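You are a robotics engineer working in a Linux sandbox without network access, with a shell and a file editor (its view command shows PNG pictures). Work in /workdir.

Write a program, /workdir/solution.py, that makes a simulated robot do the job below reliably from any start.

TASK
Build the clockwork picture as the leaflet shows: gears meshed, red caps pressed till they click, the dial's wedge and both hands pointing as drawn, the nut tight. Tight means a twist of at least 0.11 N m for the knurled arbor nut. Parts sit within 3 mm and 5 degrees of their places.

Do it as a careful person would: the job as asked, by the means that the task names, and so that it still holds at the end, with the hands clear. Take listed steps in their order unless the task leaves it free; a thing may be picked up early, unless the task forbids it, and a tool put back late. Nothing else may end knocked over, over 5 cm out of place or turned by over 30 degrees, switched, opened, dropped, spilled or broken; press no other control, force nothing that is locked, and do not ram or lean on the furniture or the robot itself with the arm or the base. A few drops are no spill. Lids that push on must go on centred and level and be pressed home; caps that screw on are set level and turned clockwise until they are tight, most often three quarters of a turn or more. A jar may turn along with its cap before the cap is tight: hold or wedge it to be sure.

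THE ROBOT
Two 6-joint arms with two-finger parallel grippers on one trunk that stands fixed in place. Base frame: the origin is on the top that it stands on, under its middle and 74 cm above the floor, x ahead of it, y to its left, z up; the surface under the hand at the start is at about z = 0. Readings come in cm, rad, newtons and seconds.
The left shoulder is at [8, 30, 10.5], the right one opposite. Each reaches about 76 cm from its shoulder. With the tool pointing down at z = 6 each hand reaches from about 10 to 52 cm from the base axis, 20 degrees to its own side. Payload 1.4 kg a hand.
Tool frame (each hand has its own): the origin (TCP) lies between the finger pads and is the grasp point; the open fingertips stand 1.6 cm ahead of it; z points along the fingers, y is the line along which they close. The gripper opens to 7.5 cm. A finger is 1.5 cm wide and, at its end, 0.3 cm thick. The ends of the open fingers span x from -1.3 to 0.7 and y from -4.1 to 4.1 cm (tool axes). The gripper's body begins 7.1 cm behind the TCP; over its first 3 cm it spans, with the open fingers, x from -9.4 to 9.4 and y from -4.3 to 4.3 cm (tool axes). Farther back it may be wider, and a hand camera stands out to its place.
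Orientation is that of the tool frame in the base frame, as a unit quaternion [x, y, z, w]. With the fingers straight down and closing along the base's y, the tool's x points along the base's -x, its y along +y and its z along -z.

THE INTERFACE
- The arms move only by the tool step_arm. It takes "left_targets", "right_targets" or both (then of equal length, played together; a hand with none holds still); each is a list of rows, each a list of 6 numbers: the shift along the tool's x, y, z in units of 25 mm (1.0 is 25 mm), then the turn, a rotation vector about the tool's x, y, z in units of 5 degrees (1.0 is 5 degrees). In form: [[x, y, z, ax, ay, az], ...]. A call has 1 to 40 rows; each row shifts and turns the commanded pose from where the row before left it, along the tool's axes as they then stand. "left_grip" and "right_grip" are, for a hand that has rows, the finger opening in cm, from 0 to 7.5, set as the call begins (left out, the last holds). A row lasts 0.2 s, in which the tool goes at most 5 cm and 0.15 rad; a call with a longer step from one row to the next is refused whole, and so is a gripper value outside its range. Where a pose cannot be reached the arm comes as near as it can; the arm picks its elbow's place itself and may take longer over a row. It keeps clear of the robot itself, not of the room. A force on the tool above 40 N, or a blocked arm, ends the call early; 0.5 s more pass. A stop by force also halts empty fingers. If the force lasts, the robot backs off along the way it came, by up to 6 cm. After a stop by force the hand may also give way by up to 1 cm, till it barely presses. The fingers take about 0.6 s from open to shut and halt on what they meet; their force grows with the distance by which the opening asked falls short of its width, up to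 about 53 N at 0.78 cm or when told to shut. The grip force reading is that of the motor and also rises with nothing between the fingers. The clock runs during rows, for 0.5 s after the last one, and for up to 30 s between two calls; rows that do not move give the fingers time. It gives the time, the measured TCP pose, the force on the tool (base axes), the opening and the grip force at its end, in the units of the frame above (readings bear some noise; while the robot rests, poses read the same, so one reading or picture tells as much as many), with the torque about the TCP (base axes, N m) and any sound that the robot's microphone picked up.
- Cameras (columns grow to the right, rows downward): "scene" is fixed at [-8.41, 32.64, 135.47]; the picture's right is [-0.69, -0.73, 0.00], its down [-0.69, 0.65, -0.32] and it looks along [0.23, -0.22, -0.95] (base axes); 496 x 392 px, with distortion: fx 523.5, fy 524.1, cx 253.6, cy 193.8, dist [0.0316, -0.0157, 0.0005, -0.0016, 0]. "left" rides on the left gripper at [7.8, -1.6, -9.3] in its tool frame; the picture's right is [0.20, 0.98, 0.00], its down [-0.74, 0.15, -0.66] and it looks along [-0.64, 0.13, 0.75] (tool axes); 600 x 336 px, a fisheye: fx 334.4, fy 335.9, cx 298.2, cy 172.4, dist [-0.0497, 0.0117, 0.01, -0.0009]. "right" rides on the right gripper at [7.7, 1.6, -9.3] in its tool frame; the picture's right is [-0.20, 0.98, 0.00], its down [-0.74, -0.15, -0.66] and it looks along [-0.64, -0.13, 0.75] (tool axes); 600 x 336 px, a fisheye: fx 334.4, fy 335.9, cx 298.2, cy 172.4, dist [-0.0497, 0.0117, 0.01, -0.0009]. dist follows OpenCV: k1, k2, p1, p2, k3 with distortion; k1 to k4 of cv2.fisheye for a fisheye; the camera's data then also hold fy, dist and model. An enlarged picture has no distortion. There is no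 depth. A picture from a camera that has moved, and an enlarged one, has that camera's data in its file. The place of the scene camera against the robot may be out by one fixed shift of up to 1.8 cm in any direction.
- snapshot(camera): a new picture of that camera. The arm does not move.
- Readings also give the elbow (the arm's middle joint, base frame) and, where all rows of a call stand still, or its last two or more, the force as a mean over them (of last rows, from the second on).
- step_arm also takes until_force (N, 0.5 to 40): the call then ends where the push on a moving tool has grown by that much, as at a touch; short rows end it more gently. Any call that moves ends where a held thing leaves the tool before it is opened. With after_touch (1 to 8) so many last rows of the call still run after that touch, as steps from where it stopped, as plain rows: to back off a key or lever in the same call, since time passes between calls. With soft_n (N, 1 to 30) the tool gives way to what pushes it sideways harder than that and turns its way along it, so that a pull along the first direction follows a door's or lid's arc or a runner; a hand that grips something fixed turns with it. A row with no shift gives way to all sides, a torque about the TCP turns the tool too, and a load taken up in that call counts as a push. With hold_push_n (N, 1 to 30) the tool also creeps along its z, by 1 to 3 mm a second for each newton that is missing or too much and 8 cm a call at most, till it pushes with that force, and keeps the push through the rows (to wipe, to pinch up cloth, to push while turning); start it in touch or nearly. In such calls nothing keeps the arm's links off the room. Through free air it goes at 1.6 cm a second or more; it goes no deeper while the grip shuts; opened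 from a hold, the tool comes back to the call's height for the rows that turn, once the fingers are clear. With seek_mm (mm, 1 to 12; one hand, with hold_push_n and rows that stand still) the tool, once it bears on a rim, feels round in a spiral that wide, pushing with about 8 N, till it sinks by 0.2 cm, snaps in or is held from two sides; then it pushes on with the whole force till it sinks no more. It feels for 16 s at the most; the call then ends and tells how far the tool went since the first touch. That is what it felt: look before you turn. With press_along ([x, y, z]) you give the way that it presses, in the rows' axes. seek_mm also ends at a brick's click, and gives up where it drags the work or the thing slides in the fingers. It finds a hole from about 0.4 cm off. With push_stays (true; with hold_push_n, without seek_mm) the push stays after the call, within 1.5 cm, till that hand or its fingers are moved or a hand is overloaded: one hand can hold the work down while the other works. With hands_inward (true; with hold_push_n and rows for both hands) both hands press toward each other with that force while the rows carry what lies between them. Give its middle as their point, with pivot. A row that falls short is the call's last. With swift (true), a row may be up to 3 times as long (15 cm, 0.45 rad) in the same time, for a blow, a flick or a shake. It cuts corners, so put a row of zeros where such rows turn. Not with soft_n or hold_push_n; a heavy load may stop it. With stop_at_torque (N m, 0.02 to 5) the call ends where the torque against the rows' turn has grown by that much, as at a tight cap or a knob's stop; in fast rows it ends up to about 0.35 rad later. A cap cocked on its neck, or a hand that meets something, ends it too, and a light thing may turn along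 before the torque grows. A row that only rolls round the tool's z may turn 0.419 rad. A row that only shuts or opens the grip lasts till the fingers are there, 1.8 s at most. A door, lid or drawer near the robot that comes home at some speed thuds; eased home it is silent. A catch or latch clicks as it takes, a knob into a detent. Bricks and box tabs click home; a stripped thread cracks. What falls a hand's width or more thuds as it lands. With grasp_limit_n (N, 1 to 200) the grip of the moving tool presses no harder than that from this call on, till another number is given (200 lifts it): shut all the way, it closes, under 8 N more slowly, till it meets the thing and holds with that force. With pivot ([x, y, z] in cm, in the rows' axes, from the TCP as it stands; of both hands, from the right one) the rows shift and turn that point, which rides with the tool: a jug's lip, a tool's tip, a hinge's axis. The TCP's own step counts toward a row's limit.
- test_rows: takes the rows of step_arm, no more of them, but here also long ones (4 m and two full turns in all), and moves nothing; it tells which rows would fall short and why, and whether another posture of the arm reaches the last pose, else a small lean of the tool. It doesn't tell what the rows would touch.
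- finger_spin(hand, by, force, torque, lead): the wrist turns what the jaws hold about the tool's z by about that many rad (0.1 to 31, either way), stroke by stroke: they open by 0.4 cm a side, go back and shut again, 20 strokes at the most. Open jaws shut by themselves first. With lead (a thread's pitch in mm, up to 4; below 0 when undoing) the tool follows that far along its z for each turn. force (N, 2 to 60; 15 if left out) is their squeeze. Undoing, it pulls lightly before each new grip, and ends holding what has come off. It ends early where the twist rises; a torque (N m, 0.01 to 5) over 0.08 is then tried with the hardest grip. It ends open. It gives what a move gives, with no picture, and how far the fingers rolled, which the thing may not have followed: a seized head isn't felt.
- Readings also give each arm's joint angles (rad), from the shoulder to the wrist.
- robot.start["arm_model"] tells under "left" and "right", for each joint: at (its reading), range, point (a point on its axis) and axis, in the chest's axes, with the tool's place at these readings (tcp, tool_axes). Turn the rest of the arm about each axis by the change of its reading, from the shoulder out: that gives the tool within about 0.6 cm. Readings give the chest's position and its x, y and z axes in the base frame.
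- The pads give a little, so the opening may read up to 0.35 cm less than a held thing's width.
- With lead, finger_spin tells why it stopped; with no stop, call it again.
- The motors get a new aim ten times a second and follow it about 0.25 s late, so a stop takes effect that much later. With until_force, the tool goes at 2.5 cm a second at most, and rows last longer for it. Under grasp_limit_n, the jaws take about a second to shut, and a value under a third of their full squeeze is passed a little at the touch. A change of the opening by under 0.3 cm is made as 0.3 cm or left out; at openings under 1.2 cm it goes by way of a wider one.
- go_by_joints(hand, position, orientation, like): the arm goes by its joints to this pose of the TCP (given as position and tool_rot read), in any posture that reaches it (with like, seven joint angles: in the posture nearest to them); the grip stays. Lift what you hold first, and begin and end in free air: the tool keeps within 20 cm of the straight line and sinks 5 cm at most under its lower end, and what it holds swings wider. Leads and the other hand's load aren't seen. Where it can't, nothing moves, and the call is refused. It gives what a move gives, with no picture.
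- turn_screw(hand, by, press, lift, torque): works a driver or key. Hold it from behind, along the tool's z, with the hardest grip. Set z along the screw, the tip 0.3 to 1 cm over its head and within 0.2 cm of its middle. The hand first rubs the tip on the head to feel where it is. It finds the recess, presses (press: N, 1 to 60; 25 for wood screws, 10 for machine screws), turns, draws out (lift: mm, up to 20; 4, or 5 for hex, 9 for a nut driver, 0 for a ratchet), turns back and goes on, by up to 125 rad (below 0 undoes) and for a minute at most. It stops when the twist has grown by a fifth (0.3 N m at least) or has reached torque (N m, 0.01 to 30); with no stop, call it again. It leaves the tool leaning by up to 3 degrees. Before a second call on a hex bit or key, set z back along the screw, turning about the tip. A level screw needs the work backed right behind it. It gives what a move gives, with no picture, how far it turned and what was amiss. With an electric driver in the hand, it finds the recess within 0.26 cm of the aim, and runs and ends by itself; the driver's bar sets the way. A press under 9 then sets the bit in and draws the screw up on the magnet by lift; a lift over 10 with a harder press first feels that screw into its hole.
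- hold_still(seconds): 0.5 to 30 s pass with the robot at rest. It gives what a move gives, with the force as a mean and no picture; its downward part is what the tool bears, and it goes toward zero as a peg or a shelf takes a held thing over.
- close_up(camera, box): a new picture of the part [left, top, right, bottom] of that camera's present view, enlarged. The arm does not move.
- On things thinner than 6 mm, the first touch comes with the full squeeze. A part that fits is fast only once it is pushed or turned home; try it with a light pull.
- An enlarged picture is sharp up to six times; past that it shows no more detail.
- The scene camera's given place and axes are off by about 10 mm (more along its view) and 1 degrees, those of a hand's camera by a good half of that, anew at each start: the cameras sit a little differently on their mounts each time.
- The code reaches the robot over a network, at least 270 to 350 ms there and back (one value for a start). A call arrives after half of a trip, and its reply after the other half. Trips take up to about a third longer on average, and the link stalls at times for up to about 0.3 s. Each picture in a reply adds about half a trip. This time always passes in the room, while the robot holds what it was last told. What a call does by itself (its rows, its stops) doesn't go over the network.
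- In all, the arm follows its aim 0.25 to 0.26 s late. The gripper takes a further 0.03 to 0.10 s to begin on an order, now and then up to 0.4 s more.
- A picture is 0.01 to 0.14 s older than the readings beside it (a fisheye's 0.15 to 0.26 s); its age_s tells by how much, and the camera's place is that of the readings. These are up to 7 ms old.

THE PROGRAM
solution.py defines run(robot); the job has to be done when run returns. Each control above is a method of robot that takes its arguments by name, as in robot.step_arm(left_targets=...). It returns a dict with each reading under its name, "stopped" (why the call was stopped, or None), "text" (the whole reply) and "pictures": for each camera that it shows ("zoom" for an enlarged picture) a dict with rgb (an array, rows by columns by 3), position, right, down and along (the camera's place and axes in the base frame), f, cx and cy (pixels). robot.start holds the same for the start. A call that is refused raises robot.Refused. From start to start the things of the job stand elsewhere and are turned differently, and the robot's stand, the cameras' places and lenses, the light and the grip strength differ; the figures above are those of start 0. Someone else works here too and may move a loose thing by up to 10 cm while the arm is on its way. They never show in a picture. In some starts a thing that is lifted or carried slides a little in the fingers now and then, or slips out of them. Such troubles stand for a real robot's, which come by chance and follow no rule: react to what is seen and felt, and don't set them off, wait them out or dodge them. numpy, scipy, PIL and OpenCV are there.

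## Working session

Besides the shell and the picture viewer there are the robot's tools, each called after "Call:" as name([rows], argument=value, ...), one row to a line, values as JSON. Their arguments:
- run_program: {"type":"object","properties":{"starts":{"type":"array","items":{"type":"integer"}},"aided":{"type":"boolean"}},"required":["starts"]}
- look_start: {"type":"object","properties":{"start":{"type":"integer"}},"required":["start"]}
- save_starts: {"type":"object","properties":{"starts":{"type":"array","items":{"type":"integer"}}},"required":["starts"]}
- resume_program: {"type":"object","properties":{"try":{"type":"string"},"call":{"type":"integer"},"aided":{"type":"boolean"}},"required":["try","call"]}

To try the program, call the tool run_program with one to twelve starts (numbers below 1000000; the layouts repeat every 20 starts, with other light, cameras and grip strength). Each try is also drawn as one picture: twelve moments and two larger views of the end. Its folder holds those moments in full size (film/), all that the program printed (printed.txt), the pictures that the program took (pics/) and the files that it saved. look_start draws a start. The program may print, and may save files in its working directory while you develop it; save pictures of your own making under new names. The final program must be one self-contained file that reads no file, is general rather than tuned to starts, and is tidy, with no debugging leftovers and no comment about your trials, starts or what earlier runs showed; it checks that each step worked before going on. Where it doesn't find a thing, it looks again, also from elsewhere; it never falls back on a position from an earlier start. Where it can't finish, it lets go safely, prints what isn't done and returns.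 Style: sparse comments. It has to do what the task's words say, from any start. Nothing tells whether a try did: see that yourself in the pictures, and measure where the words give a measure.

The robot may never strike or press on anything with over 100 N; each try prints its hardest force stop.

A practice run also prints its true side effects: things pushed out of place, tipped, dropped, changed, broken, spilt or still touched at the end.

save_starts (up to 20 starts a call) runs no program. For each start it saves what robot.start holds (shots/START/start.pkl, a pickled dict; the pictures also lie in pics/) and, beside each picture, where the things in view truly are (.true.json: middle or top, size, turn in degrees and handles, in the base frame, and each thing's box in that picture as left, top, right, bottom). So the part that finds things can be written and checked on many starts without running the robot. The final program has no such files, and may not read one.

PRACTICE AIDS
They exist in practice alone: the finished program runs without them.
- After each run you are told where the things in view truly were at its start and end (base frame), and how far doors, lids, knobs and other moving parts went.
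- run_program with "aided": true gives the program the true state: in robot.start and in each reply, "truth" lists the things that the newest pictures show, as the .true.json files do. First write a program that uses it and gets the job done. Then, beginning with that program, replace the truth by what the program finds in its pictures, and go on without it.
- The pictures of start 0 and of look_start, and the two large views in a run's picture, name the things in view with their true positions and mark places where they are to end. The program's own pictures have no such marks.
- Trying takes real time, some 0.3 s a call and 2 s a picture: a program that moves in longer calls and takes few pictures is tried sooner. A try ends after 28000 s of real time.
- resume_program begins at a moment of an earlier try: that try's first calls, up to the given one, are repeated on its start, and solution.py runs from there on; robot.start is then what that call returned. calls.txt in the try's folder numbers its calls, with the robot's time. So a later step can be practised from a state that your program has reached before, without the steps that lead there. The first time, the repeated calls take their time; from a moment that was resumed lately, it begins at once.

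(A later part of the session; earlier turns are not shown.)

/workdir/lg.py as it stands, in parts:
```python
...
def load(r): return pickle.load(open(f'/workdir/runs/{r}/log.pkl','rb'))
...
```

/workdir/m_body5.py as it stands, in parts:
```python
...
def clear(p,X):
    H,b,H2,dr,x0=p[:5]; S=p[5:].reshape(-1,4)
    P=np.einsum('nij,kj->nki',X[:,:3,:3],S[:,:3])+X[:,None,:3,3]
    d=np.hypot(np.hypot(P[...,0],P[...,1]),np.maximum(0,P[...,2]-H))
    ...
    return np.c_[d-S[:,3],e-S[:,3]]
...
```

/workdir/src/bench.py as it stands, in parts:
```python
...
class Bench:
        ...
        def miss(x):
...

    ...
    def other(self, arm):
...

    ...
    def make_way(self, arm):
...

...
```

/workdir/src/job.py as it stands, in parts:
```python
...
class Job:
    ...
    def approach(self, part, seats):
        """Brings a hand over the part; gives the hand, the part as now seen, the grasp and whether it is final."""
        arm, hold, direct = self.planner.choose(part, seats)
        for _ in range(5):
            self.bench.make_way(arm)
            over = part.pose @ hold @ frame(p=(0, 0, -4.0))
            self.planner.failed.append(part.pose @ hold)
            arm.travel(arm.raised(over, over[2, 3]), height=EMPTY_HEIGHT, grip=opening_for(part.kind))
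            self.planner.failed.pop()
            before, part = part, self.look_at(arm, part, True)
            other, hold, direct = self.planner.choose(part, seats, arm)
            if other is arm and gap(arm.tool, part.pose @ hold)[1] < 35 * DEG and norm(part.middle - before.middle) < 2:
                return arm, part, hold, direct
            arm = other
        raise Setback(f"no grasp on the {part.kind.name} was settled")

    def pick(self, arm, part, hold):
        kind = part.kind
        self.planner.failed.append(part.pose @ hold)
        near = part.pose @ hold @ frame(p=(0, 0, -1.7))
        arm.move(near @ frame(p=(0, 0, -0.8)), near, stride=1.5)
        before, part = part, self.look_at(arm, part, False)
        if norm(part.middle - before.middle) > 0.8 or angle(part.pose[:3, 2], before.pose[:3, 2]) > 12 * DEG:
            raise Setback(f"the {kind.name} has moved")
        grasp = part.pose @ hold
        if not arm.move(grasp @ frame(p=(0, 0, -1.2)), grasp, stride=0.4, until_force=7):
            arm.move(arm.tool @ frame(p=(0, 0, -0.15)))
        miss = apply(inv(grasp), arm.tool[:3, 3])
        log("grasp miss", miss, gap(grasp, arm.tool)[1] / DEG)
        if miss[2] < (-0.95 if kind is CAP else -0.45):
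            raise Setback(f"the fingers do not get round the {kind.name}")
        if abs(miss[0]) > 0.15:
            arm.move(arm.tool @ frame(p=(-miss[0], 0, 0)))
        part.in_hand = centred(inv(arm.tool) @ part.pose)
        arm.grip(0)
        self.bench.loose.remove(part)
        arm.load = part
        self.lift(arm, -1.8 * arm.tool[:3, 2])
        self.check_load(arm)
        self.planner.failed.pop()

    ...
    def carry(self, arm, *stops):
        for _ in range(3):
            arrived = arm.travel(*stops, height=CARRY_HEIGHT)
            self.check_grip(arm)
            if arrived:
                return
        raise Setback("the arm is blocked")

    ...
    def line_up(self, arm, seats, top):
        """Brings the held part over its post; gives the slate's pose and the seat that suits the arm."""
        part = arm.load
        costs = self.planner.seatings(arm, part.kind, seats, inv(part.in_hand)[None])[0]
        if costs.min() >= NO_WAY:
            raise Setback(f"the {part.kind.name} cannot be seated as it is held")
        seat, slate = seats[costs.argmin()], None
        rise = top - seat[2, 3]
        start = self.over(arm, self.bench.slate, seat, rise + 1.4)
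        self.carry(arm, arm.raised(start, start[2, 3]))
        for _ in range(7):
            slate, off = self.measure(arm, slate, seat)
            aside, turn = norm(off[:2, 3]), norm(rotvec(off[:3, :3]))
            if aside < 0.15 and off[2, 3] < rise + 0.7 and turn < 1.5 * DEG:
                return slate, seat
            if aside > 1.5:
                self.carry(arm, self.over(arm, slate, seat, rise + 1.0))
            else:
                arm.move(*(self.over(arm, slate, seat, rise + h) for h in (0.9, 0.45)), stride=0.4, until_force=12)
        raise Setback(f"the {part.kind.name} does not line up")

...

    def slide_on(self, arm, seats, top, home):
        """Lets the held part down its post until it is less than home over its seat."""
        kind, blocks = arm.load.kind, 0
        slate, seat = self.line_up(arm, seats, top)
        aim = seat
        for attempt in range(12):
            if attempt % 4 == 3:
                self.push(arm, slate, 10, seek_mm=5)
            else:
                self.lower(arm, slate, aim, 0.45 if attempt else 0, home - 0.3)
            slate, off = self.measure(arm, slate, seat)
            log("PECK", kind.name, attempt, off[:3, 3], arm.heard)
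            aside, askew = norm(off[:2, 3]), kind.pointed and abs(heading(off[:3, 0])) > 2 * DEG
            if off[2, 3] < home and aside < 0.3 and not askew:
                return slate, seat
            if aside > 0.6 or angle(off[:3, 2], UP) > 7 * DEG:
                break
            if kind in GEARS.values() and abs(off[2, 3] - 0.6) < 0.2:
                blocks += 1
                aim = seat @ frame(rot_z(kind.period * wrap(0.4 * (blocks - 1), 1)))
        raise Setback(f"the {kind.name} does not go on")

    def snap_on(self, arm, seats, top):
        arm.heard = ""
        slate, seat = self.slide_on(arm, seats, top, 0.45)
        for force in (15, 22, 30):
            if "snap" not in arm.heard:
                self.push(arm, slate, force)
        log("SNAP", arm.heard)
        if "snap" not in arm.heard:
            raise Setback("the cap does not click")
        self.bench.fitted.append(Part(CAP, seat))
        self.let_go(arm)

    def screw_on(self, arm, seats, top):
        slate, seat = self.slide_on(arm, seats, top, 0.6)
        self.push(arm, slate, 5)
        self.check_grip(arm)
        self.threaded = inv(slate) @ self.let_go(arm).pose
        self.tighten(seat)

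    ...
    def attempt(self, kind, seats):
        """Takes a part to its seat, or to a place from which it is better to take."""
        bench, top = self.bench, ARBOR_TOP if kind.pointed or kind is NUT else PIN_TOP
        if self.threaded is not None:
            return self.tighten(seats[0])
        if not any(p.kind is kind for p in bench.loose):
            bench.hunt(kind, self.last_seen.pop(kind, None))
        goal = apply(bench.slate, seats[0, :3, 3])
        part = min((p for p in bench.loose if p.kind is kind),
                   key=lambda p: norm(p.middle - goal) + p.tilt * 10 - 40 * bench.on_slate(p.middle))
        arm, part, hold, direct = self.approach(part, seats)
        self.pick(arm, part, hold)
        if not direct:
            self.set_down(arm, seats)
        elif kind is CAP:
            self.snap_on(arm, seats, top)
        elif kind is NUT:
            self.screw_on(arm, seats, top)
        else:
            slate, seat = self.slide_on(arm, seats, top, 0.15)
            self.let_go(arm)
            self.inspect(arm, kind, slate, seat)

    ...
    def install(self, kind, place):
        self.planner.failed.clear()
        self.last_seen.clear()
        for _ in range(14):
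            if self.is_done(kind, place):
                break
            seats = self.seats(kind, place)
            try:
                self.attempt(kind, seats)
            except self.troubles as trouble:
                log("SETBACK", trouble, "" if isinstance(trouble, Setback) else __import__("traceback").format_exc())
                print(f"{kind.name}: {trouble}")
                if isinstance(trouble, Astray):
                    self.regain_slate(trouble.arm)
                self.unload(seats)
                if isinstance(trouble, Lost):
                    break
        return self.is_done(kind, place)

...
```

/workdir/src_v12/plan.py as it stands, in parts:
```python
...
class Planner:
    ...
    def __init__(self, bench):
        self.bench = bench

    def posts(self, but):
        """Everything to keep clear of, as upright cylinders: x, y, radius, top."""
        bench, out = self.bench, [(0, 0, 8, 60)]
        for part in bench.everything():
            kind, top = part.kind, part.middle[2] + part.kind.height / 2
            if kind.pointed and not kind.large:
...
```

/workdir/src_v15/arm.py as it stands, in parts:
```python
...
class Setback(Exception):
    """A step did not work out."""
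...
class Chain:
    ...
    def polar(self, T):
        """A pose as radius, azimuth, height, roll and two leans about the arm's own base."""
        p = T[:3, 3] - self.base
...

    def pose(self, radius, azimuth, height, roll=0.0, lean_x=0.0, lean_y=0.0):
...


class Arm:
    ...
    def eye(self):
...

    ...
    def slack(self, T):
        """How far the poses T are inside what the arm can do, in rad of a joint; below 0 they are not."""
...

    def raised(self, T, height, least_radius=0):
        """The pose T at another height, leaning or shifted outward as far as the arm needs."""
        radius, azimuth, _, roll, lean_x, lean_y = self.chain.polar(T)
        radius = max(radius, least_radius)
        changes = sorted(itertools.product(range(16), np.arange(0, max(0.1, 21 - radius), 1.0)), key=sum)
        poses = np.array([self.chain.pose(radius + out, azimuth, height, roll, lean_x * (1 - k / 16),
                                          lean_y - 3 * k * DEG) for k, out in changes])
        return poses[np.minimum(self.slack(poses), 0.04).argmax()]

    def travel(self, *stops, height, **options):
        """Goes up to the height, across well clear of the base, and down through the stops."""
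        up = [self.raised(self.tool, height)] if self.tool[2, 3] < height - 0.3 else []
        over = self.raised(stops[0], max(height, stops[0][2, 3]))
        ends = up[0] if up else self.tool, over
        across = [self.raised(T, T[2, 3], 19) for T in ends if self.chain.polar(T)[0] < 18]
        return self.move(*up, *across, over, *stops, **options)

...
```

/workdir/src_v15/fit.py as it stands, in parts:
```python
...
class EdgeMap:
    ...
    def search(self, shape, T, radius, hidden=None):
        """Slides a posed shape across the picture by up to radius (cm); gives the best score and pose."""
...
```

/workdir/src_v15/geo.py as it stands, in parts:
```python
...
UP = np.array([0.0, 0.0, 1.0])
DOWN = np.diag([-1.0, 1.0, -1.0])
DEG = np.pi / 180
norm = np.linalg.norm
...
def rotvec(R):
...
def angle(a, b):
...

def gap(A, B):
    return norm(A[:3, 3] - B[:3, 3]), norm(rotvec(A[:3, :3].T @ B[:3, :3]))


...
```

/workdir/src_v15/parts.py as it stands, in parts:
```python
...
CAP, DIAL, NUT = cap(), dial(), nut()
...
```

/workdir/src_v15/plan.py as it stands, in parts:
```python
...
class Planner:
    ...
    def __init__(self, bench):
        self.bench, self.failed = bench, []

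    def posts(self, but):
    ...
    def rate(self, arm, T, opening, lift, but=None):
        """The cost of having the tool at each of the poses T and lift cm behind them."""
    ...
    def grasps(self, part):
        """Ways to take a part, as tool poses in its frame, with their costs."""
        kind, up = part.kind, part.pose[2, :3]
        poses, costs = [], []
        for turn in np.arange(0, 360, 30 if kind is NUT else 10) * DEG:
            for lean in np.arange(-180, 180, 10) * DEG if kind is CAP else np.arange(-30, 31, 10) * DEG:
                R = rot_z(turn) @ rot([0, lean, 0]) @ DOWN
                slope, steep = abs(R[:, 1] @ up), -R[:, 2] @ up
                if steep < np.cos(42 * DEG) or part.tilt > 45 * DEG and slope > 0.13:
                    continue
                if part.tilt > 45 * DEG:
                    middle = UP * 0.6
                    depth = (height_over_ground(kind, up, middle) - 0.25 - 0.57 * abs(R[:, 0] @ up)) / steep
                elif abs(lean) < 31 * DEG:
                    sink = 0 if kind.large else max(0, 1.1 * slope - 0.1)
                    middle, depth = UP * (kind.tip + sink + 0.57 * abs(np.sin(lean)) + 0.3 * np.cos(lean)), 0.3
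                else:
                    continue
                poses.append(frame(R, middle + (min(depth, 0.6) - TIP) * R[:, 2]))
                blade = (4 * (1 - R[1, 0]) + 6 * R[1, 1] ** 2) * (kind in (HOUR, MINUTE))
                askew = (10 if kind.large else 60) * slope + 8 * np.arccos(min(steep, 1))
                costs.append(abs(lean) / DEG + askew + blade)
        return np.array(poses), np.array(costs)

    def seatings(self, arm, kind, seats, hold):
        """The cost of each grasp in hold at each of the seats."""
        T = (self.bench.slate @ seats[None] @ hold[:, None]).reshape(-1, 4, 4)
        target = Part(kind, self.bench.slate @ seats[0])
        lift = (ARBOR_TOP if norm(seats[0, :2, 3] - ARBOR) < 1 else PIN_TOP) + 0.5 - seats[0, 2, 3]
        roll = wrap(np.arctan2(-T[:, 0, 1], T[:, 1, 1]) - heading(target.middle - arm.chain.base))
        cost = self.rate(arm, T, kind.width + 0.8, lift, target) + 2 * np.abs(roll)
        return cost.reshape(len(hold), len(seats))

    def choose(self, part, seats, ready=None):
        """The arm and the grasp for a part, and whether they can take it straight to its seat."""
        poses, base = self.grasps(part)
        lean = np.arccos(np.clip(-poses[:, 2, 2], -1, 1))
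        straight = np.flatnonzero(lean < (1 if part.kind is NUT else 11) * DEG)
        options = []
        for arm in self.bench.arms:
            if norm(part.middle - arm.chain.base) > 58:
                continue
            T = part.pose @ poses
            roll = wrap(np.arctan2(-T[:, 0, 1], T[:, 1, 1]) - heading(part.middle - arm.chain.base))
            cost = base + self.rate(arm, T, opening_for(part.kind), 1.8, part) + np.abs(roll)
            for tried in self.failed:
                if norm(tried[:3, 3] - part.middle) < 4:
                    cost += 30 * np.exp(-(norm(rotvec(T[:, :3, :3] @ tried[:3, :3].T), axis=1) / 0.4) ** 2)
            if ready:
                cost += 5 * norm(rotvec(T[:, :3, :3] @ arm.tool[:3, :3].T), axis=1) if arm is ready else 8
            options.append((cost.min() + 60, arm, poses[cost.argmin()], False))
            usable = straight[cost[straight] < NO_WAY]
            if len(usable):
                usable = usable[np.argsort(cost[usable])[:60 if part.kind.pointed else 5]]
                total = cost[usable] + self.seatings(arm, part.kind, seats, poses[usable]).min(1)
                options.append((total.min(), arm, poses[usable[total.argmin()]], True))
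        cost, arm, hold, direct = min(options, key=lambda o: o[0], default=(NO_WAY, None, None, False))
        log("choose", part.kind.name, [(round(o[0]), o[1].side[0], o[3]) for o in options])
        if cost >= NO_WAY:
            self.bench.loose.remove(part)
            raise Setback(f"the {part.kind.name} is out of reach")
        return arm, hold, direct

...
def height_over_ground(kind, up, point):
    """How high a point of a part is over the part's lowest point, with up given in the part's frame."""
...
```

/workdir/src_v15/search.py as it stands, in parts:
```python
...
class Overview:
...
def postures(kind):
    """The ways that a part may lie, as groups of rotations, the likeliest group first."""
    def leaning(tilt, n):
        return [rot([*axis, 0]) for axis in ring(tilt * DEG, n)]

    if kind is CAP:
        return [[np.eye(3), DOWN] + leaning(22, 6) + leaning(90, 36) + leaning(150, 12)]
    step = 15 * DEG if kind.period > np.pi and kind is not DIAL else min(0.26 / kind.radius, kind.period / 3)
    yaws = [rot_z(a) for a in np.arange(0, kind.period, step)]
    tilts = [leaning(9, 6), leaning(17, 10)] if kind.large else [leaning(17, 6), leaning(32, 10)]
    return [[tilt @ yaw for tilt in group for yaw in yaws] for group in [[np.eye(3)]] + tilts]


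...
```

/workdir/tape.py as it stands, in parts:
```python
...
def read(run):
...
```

```bash
cd /workdir && for s in 8005 8007 8008 8010 8011 8012 8013 8014 8015 8018; do echo -n "$s rolls: "; grep -c " roll " runs/021_start$s/log.txt | tr '\n' ' '; grep " stroke " runs/021_start$s/log.txt | tr '\n' ' '; echo; grep "on slate" runs/021_start$s/log.txt | tail -2 | cut -c1-150; done; awk '$1>=457' runs/021_start8013/log.txt | grep "roll\|on slate" | cut -c1-140 | awk 'NR%8<2' | head -50
```

```text
8005 rolls: 12 417 stroke 0.22 right 175.68 -49.32 
509 on slate hour hand 0.69 65.93 [9.20 4.52 0.57] [-0.22 0.02 -0.22] [-0.00 -2.78 -0.16]
510 on slate minute hand 0.86 81.22 [9.17 4.46 1.58] [0.17 -0.01 -0.14] [-1.42 0.28 -2.01]
8007 rolls: 11 509 stroke 0.29 left 79.58 -150.42 
597 on slate hour hand 0.80 69.90 [9.41 4.55 0.57] [-0.25 0.26 -0.21] [0.51 0.52 -0.28]
598 on slate minute hand 0.87 91.18 [9.28 4.34 1.72] [0.03 -0.02 -0.00] [0.98 0.90 0.63]
8008 rolls: 12 392 stroke 0.28 right 148.33 -76.67 
486 on slate hour hand 0.00 0 [8.98 4.11 0.99] [0.17 -0.17 0.18] [-0.00 -0.00 0.00]
487 on slate minute hand 0.00 0 [9.07 4.15 1.88] [-0.17 0.17 0.17] [-0.00 -0.00 -0.00]
8010 rolls: 12 495 stroke 0.24 left 90.64 -134.36 
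588 on slate hour hand 0.99 23.86 [9.17 4.28 0.84] [0.02 -0.03 0.01] [-2.36 0.92 0.06]
589 on slate minute hand 0.75 49.41 [9.29 4.28 1.62] [-0.03 -0.10 -0.07] [-0.54 -0.52 -0.64]
8011 rolls: 11 396 stroke 0.32 right 153.30 -76.70 
486 on slate hour hand 0.97 18.45 [10.37 5.59 -0.56] [-1.25 1.21 -1.36] [-9.31 -1.18 60.01]
487 on slate minute hand 0.78 85.50 [9.38 4.44 1.53] [0.16 -0.12 -0.18] [1.29 1.08 0.18]
8012 rolls: 11 440 stroke 0.29 right 155.02 -74.98 
529 on slate hour hand 0.82 69.04 [9.33 4.45 0.67] [-0.15 0.13 -0.14] [-0.65 -1.62 -0.16]
530 on slate minute hand 0.81 32.24 [9.13 4.22 1.82] [-0.10 0.10 0.13] [-1.19 0.78 -0.63]
8013 rolls: 51 477 stroke 1.75 left -101.70 -156.70 
842 on slate hour hand 0.00 0 [8.97 4.38 1.00] [-0.03 -0.23 0.19] [0.00 -0.00 -0.00]
843 on slate minute hand 0.00 0 [8.99 4.29 1.91] [0.04 0.24 0.18] [-0.00 0.00 0.00]
8014 rolls: 11 594 stroke 0.40 left 78.88 -156.12 
692 on slate hour hand 0.78 69.82 [9.33 4.48 0.68] [-0.18 0.13 -0.15] [1.18 -1.68 0.42]
693 on slate minute hand 0.88 89.11 [9.34 4.59 1.51] [0.26 -0.17 -0.20] [-1.58 -0.71 -0.64]
8015 rolls: 26 499 stroke 0.98 right 158.39 48.39 
695 on slate hour hand 0.66 47.64 [9.47 4.57 0.54] [-0.30 0.31 -0.26] [-2.46 -0.23 -0.88]
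696 on slate minute hand 0.82 19.65 [9.38 4.43 1.56] [0.17 -0.19 -0.14] [-5.07 -0.17 1.42]
8018 rolls: 12 485 stroke 0.28 right 161.65 -63.35 
579 on slate hour hand 0.70 28.68 [9.06 4.11 1.07] [0.20 -0.14 0.28] [-2.69 2.43 0.52]
580 on slate minute hand 0.73 13.09 [9.46 4.75 2.18] [0.48 -0.20 0.48] [-66.16 -34.39 143.58]
457 on slate minute hand 0.78 165.59 [9.23 4.26 1.74] [-0.04 -0.03 -0.06] [-1.33 -0.09 0.10]
504 on slate nut 0.86 127.64 [9.17 4.33 3.18] [0.04 -0.00 -0.01] [-0.03 -0.15 -4.58]
507 roll 0.98 0.97 miss [0.14 -0.01 -0.01] [2.20 -1.20 0.70] 
532 on slate nut 0.84 125.58 [9.16 4.34 3.12] [-0.06 -0.00 -0.04] [0.07 0.14 -4.36]
535 roll 0.98 0.97 miss [0.09 -0.08 0.01] [2.20 -1.20 0.30] 
560 on slate nut 0.86 128.24 [9.17 4.33 3.09] [0.04 0.00 -0.01] [-0.07 -0.14 -4.93]
563 roll 0.97 0.97 miss [0.14 -0.04 -0.00] [3.00 -2.60 0.40] 
588 on slate nut 0.85 126.75 [9.17 4.32 3.04] [-0.04 -0.00 -0.02] [0.10 0.13 -4.58]
591 roll 0.97 0.97 miss [0.11 0.02 0.00] [1.00 -1.70 1.50] 
616 on slate nut 0.87 129.64 [9.17 4.34 3.02] [0.05 -0.00 -0.00] [-0.08 -0.14 -5.01]
619 roll 0.97 0.96 miss [0.13 -0.04 0.01] [4.10 -2.70 0.10] 
644 on slate nut 0.84 125.52 [9.17 4.34 2.98] [-0.05 0.00 -0.01] [0.06 0.15 -4.23]
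647 roll 0.97 0.97 miss [0.13 -0.06 -0.02] [2.50 -2.60 1.20] 
672 on slate nut 0.87 129.03 [9.17 4.33 2.93] [0.04 -0.00 -0.01] [-0.07 -0.13 -4.91]
675 roll 0.97 0.97 miss [0.17 -0.09 0.02] [3.80 -1.60 0.30] 
700 on slate nut 0.85 125.95 [9.17 4.34 2.90] [-0.04 0.01 -0.02] [0.13 0.12 -4.90]
703 roll 0.96 0.95 miss [0.11 -0.05 -0.02] [0.10 0.60 1.80] 
728 on slate nut 0.85 126.38 [9.17 4.34 2.86] [0.05 -0.00 -0.01] [-0.08 -0.14 -4.86]
731 roll 0.97 0.96 miss [0.16 0.04 0.03] [2.90 -2.40 1.00] 
756 on slate nut 0.85 127.34 [9.17 4.34 2.82] [-0.04 0.00 0.02] [0.13 0.11 -5.05]
759 roll 0.96 0.95 miss [0.09 -0.08 -0.02] [3.40 -2.30 -0.50] 
784 on slate nut 0.86 128.45 [9.17 4.33 2.78] [0.04 0.00 -0.01] [-0.05 -0.15 -5.18]
787 roll 0.96 0.96 miss [0.13 -0.07 0.02] [2.90 -1.50 1.80] 
812 on slate nut 0.87 129.35 [9.17 4.32 2.72] [-0.03 -0.00 -0.05] [0.11 0.13 -4.60]
815 roll 0.96 0.95 miss [0.09 -0.12 -0.00] [2.10 -1.50 -0.40] 
842 on slate hour hand 0.00 0 [8.97 4.38 1.00] [-0.03 -0.23 0.19] [0.00 -0.00 -0.00]
843 on slate minute hand 0.00 0 [8.99 4.29 1.91] [0.04 0.24 0.18] [-0.00 0.00 0.00]
```

```bash
cd /workdir && cat o_rep.py; cat o_plan2.py | head -50; grep "learn" runs/021_start8013/log.txt | tail -2 | cut -c1-220; grep "learn" runs/021_start8015/log.txt | tail -2 | cut -c1-220; cat src/devlog.py; cat stub.py
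```

```text
import sys,io; src=sys.argv[1]; sys.path[:0]=['/workdir',src]
from tape import *
import devlog, job
run,hi=sys.argv[2],int(sys.argv[3])
mode=int(run.split('start')[-1])//1000; K=job.KINDS
only={1:K[:5],2:[job.CAP],3:K[6:],4:[job.NUT]}.get(mode,K); job.STEPS=[s for s in job.STEPS if s[0] in only]
robot=Replay(run,hi); devlog.robot=robot
try: job.run(robot)
except Done as e: print(e)
import sys,pickle,time; sys.path[:0]=['/workdir','/workdir/src']
from job import *
from truth import things
import devlog, plan
plan.log=lambda *a:None
np.set_printoptions(linewidth=200,suppress=True,precision=1)
class R:
    class Refused(Exception): pass
for s in range(20):
    R.start=pickle.load(open(f'shots/{s}/start.pkl','rb')); J=Job(R); B=J.bench; T=things(s)
    if s==0: print([(t['name']) for t in T], T[0])
    sl=[t for t in T if 'slate' in t['name']][0]
    B.slate=frame(rot_z(sl['yaw']*DEG),[*sl['centre'][:2],1.6])
    for t in T:
        k=[k for k in KINDS if all(w in t['name'] for w in k.name.split())]
        if k:
            k=k[0]; Rm=rot_z(t['yaw']*DEG)@rot([t['tilt']*DEG,0,0]); B.remember(k,frame(Rm,t['centre']-Rm[:,2]*k.height/2))
    out=[]
    for p in list(B.loose):
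        r=min(norm((p.middle-a.chain.base)[:2]) for a in B.arms)
        if r>16: continue
        kind,place=[x for x in STEPS if x[0] is p.kind][0]
        try:
            arm,hold,d=J.planner.choose(p,J.seats(kind,place)); G=p.pose@hold; q=arm.chain.polar(G)
            out.append(f'{kind.name} r{r:.1f} tilt{p.tilt/DEG:.0f} {arm.side[0]} direct{d:d} roll{arm.way*q[3]/DEG:.0f} lean{q[4:]/DEG} clr{arm.clearance(G):.1f}')
        except Setback as e: out.append(f'{kind.name} r{r:.1f} {e}')
    print(s,len(B.loose),out)
480 learn left [-0.01 0.01 0.08] [-0.20 0.51 -0.09] -> [0.00 0.01 0.06] [-0.16 0.42 -0.07] [0.10 -0.01 0.44 -0.75 -0.75 -2.59] [32.24 1.55] -17.12
841 learn left [0.05 -0.05 0.03] [-0.25 -0.41 -0.11] -> [0.03 -0.03 0.01] [-0.18 -0.31 -0.08] [0.12 0.01 0.35 -0.80 -0.73 -2.62] [32.25 1.53] -17.14
501 learn right [0.09 -0.10 -0.02] [-0.10 -0.28 -0.15] -> [0.07 -0.07 -0.01] [-0.09 -0.23 -0.12] [-0.47 0.22 -0.32 -0.12 0.78 -0.61] [35.87 6.31] -89.80
694 learn left [-0.02 -0.07 -0.01] [-0.07 -0.18 -0.17] -> [-0.02 -0.04 -0.02] [-0.04 -0.13 -0.12] [1.11 0.20 -0.56 -1.64 1.72 2.20] [35.88 6.31] -89.82
import numpy as np, time
robot=None
def fmt(a):
    if isinstance(a,(float,np.floating)): return f'{a:.2f}'
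    if isinstance(a,np.ndarray): return '['+' '.join(f'{v:.2f}' for v in a.ravel())+']'
    return str(a)
def log(*a): print(robot.n if robot else '',*map(fmt,a))
def extra(r):
    return ' | '.join(l[:150] for l in r['text'].split('\n') if not l.startswith(('time:','left_','right_','chest','left joints','right joints','truth','stopped in','hardest','stops so')))[:300]+' t=%.0f'%r['time']
import sys,os; sys.path[:0]=['/workdir','/workdir/src']
from tape import Tape
import devlog, job
def run(robot):
    sys.stdout=open('log.txt','w',buffering=1)
    import shutil; shutil.copytree('/workdir/src','src',dirs_exist_ok=True,ignore=shutil.ignore_patterns('__pycache__'))
    devlog.robot=robot=Tape(robot)
    mode=int(os.getcwd().split('start')[-1].split('_')[0])//1000
    K=job.KINDS
    only={1:K[:5],2:[job.CAP],3:K[6:],4:[job.NUT]}.get(mode,K)
    job.STEPS=[s for s in job.STEPS if s[0] in only]
    job.run(robot)
```

```bash
cd /workdir && python - <<'E'
import sys,pickle; sys.path[:0]=['/workdir','/workdir/src']
from job import *
class R:
    class Refused(Exception): pass
R.start=pickle.load(open('shots/0/start.pkl','rb')); a=Arm(R,'left')
rs=np.arange(10,60,0.5)
for lean in (0,-10,-20):
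  for h in (2,4.5,6,8.6,10.5,14):
    out=[]
    for roll in (-110,-90,-60,-30,0,30,60,90,110):
        s=a.slack(np.array([a.chain.pose(r,-0.7,h,roll*DEG,0,lean*DEG) for r in rs]))
        ok=rs[s>0.02]; out.append(f'{ok.min():.0f}-{ok.max():.0f}' if len(ok) else '-')
    print(lean,h,out)
E
```

```text
0 2 ['15-52', '15-50', '14-48', '16-46', '17-46', '12-46', '12-48', '14-50', '15-52']
0 4.5 ['15-50', '14-49', '14-47', '16-46', '16-45', '10-46', '12-47', '14-49', '15-50']
0 6 ['15-50', '14-48', '12-46', '16-44', '16-44', '10-44', '12-46', '14-48', '15-50']
0 8.6 ['14-48', '14-46', '12-44', '13-42', '14-42', '10-42', '12-44', '14-46', '14-48']
0 10.5 ['14-46', '13-44', '12-42', '10-40', '10-40', '10-40', '11-42', '12-44', '13-46']
0 14 ['15-41', '13-40', '11-38', '10-36', '10-36', '10-36', '11-38', '13-40', '15-41']
-10 2 ['16-56', '16-55', '14-53', '18-52', '20-50', '16-52', '14-53', '15-55', '16-56']
-10 4.5 ['16-56', '15-54', '14-52', '17-50', '18-50', '12-50', '14-52', '15-54', '16-56']
-10 6 ['16-56', '15-54', '14-52', '16-50', '18-49', '12-50', '14-52', '15-54', '16-55']
-10 8.6 ['15-54', '14-52', '13-50', '16-48', '16-48', '10-48', '13-50', '14-52', '15-54']
-10 10.5 ['14-53', '14-51', '12-49', '14-47', '14-46', '10-47', '12-49', '14-51', '14-53']
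-10 14 ['12-50', '11-48', '10-46', '10-44', '10-44', '10-44', '10-46', '11-48', '12-50']
-20 2 ['16-60', '16-60', '16-58', '20-56', '21-55', '17-56', '14-58', '16-60', '16-60']
-20 4.5 ['16-60', '16-58', '15-56', '20-55', '21-54', '16-55', '14-56', '16-58', '16-60']
-20 6 ['16-60', '16-58', '14-56', '19-54', '20-54', '14-54', '14-56', '16-58', '16-60']
-20 8.6 ['16-59', '15-57', '14-55', '17-53', '18-52', '12-53', '14-55', '16-57', '16-59']
-20 10.5 ['16-58', '14-56', '13-54', '16-52', '16-52', '10-52', '13-54', '14-56', '15-58']
-20 14 ['13-56', '12-54', '10-52', '10-50', '10-50', '10-50', '10-52', '12-54', '13-56']
```

```bash
cd /workdir && cp -r src src_v16 && python - <<'E'
import re
def sub(f,a,b):
    s=open(f).read(); assert s.count(a)==1,(f,a,s.count(a)); open(f,'w').write(s.replace(a,b))
sub('src/arm.py','''    def raised(self, T, height, least_radius=0):''','''    def raised(self, T, height, radii=(0, np.inf)):''')
sub('src/arm.py','''        radius = max(radius, least_radius)
''','''        radius = np.clip(radius, *radii)
''')
sub('src/arm.py','''        """Goes up to the height, across well clear of the base, and down through the stops."""''','''        """Goes up to the height, across neither too near nor too far out, and down through the stops."""''')
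sub('src/arm.py','''        across = [self.raised(T, T[2, 3], 19) for T in ends if self.chain.polar(T)[0] < 18]
''','''        far = 39 if gap(*ends)[1] > 25 * DEG else np.inf
        across = [self.raised(T, T[2, 3], (19, far)) for T in ends if not 18 < self.chain.polar(T)[0] < far + 1]
''')
sub('src/search.py','''[[np.eye(3), DOWN] + leaning(22, 6) + leaning(90, 36) + leaning(150, 12)]''','''[[np.eye(3), DOWN] + leaning(20, 6) + leaning(38, 12) + leaning(90, 36) + leaning(150, 12)]''')
sub('src/plan.py','''        self.bench, self.failed = bench, []
''','''        self.bench = bench
        self.forget()

    def forget(self):
        """Clears the record of grasps that failed, of those where a finger was stopped, and of parts set down."""
        self.failed, self.blocked, self.detours = [], [], 0
''')
sub('src/plan.py','''                slope, steep = abs(R[:, 1] @ up), -R[:, 2] @ up
                if steep < np.cos(42 * DEG) or part.tilt > 45 * DEG and slope > 0.13:
                    continue
                if part.tilt > 45 * DEG:
                    middle = UP * 0.6
                    depth = (height_over_ground(kind, up, middle) - 0.25 - 0.57 * abs(R[:, 0] @ up)) / steep
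                elif abs(lean) < 31 * DEG:
                    sink = 0 if kind.large else max(0, 1.1 * slope - 0.1)
                    middle, depth = UP * (kind.tip + sink + 0.57 * abs(np.sin(lean)) + 0.3 * np.cos(lean)), 0.3
                else:
                    continue
''','''                slope, steep = abs(R[:, 1] @ up), -R[:, 2] @ up
                crosswise = part.tilt > 45 * DEG or abs(lean) > 31 * DEG
                if steep < np.cos(42 * DEG) or crosswise and slope > 0.13:
                    continue
                if crosswise:
                    middle = UP * 0.6
                    depth = (height_over_ground(kind, up, middle) - 0.25 - 0.57 * abs(R[:, 0] @ up)) / steep
                else:
                    sink = 0 if kind.large else max(0, 1.1 * slope - 0.1)
                    middle, depth = UP * (kind.tip + sink + 0.57 * abs(np.sin(lean)) + 0.3 * np.cos(lean)), 0.3
''')
sub('src/plan.py','''        cost = self.rate(arm, T, kind.width + 0.8, lift, target) + 2 * np.abs(roll)
        return cost.reshape(len(hold), len(seats))
''','''        mine, theirs = (norm((target.middle - a.chain.base)[:2]) for a in (arm, self.bench.other(arm)))
        stretch = max(0, mine - max(45, theirs))
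        cost = self.rate(arm, T, kind.width + 0.8, lift, target) + 2 * np.abs(roll) + 15 * stretch
        return cost.reshape(len(hold), len(seats))
''')
sub('src/plan.py','''    def choose(self, part, seats, ready=None):
        """The arm and the grasp for a part, and whether they can take it straight to its seat."""''','''    def choose(self, part, seats, ready=None, looks=0):
        """The arm and the grasp for a part, and whether they can take it straight to its seat.

        The more looks the part has had, the more the arm that stands ready over it is favoured.
        """''')
sub('src/plan.py','''            for tried in self.failed:
                if norm(tried[:3, 3] - part.middle) < 4:
                    cost += 30 * np.exp(-(norm(rotvec(T[:, :3, :3] @ tried[:3, :3].T), axis=1) / 0.4) ** 2)
            if ready:
                cost += 5 * norm(rotvec(T[:, :3, :3] @ arm.tool[:3, :3].T), axis=1) if arm is ready else 8
            options.append((cost.min() + 60, arm, poses[cost.argmin()], False))
''','''            for tried in (F for F in self.failed if norm(F[:3, 3] - part.middle) < 4):
                cost += 30 * np.exp(-(turn_between(T, tried) / 0.4) ** 2)
            for tried in (F for F in self.blocked if norm(F[:3, 3] - part.middle) < 4):
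                cost += 70 * (T[:, :3, 1] @ tried[:3, 1]) ** 6
            cost += looks ** 2 * (5 * turn_between(T, arm.tool) if arm is ready else 8)
            options.append((cost.min() + 60 + 12 * self.detours, arm, poses[cost.argmin()], False))
''')
sub('src/geo.py','''def gap(A, B):
    return norm(A[:3, 3] - B[:3, 3]), norm(rotvec(A[:3, :3].T @ B[:3, :3]))
''','''def turn_between(A, B):
    return norm(rotvec(A[..., :3, :3] @ B[:3, :3].T), axis=-1)


def gap(A, B):
    return norm(A[:3, 3] - B[:3, 3]), turn_between(A, B)
''')
sub('src/job.py','''        for _ in range(5):
            self.bench.make_way(arm)''','''        for looks in range(1, 7):
            self.bench.make_way(arm)''')
sub('src/job.py','''self.planner.choose(part, seats, arm)''','''self.planner.choose(part, seats, arm, looks)''')
sub('src/job.py','''        if miss[2] < (-0.95 if kind is CAP else -0.45):
''','''        if miss[2] < (-0.95 if kind is CAP else -0.45):
            self.planner.blocked.append(grasp)
''')
sub('src/job.py','''            if arrived:
                return''','''            if arrived and gap(arm.tool, stops[-1])[0] < 4:
                return''')
sub('src/job.py','''            aside, turn = norm(off[:2, 3]), norm(rotvec(off[:3, :3]))
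            if aside < 0.15''','''            aside, turn = norm(off[:2, 3]), norm(rotvec(off[:3, :3]))
            if angle(part.in_hand[:3, 2], -UP) > 22 * DEG:
                raise Setback(f"the {part.kind.name} sits askew in the fingers")
            if aside < 0.15''')
sub('src/job.py','''    def slide_on(self, arm, seats, top, home):
        """Lets the held part down its post until it is less than home over its seat."""''','''    def slide_on(self, arm, seats, top, height, home):
        """Lets the held part down its post, aiming at the height, until it is less than home over its seat."""''')
sub('src/job.py','''0.45 if attempt else 0, home - 0.3)''','''0.45 if attempt else 0, height)''')
sub('src/job.py','''self.slide_on(arm, seats, top, 0.45)''','''self.slide_on(arm, seats, top, 0.15, 0.45)''')
sub('src/job.py','''self.slide_on(arm, seats, top, 0.6)''','''self.slide_on(arm, seats, top, 0.3, 0.6)''')
sub('src/job.py','''self.slide_on(arm, seats, top, 0.15)
''','''self.slide_on(arm, seats, top, -0.15, 0.28)
''')
sub('src/job.py','''        if not direct:
            self.set_down''','''        if not direct:
            self.planner.detours += 1
            self.set_down''')
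sub('src/job.py','''        self.planner.failed.clear()
''','''        self.planner.forget()
''')
sub('src/job.py','''        for _ in range(14):
            if self.is_done''','''        for _ in range(20):
            if self.is_done''')
E
grep -n "rot(-a\|turn_between" src/*.py
```

```text
src/geo.py:72:def turn_between(A, B):
src/geo.py:77:    return norm(A[:3, 3] - B[:3, 3]), turn_between(A, B)
src/job.py:298:        stops = [shifted(turned(start, rot(-a * axis), apply(slate, self.threaded[:3, 3])), -a * LEAD * axis)
src/plan.py:122:                cost += 30 * np.exp(-(turn_between(T, tried) / 0.4) ** 2)
src/plan.py:125:            cost += looks ** 2 * (5 * turn_between(T, arm.tool) if arm is ready else 8)
```

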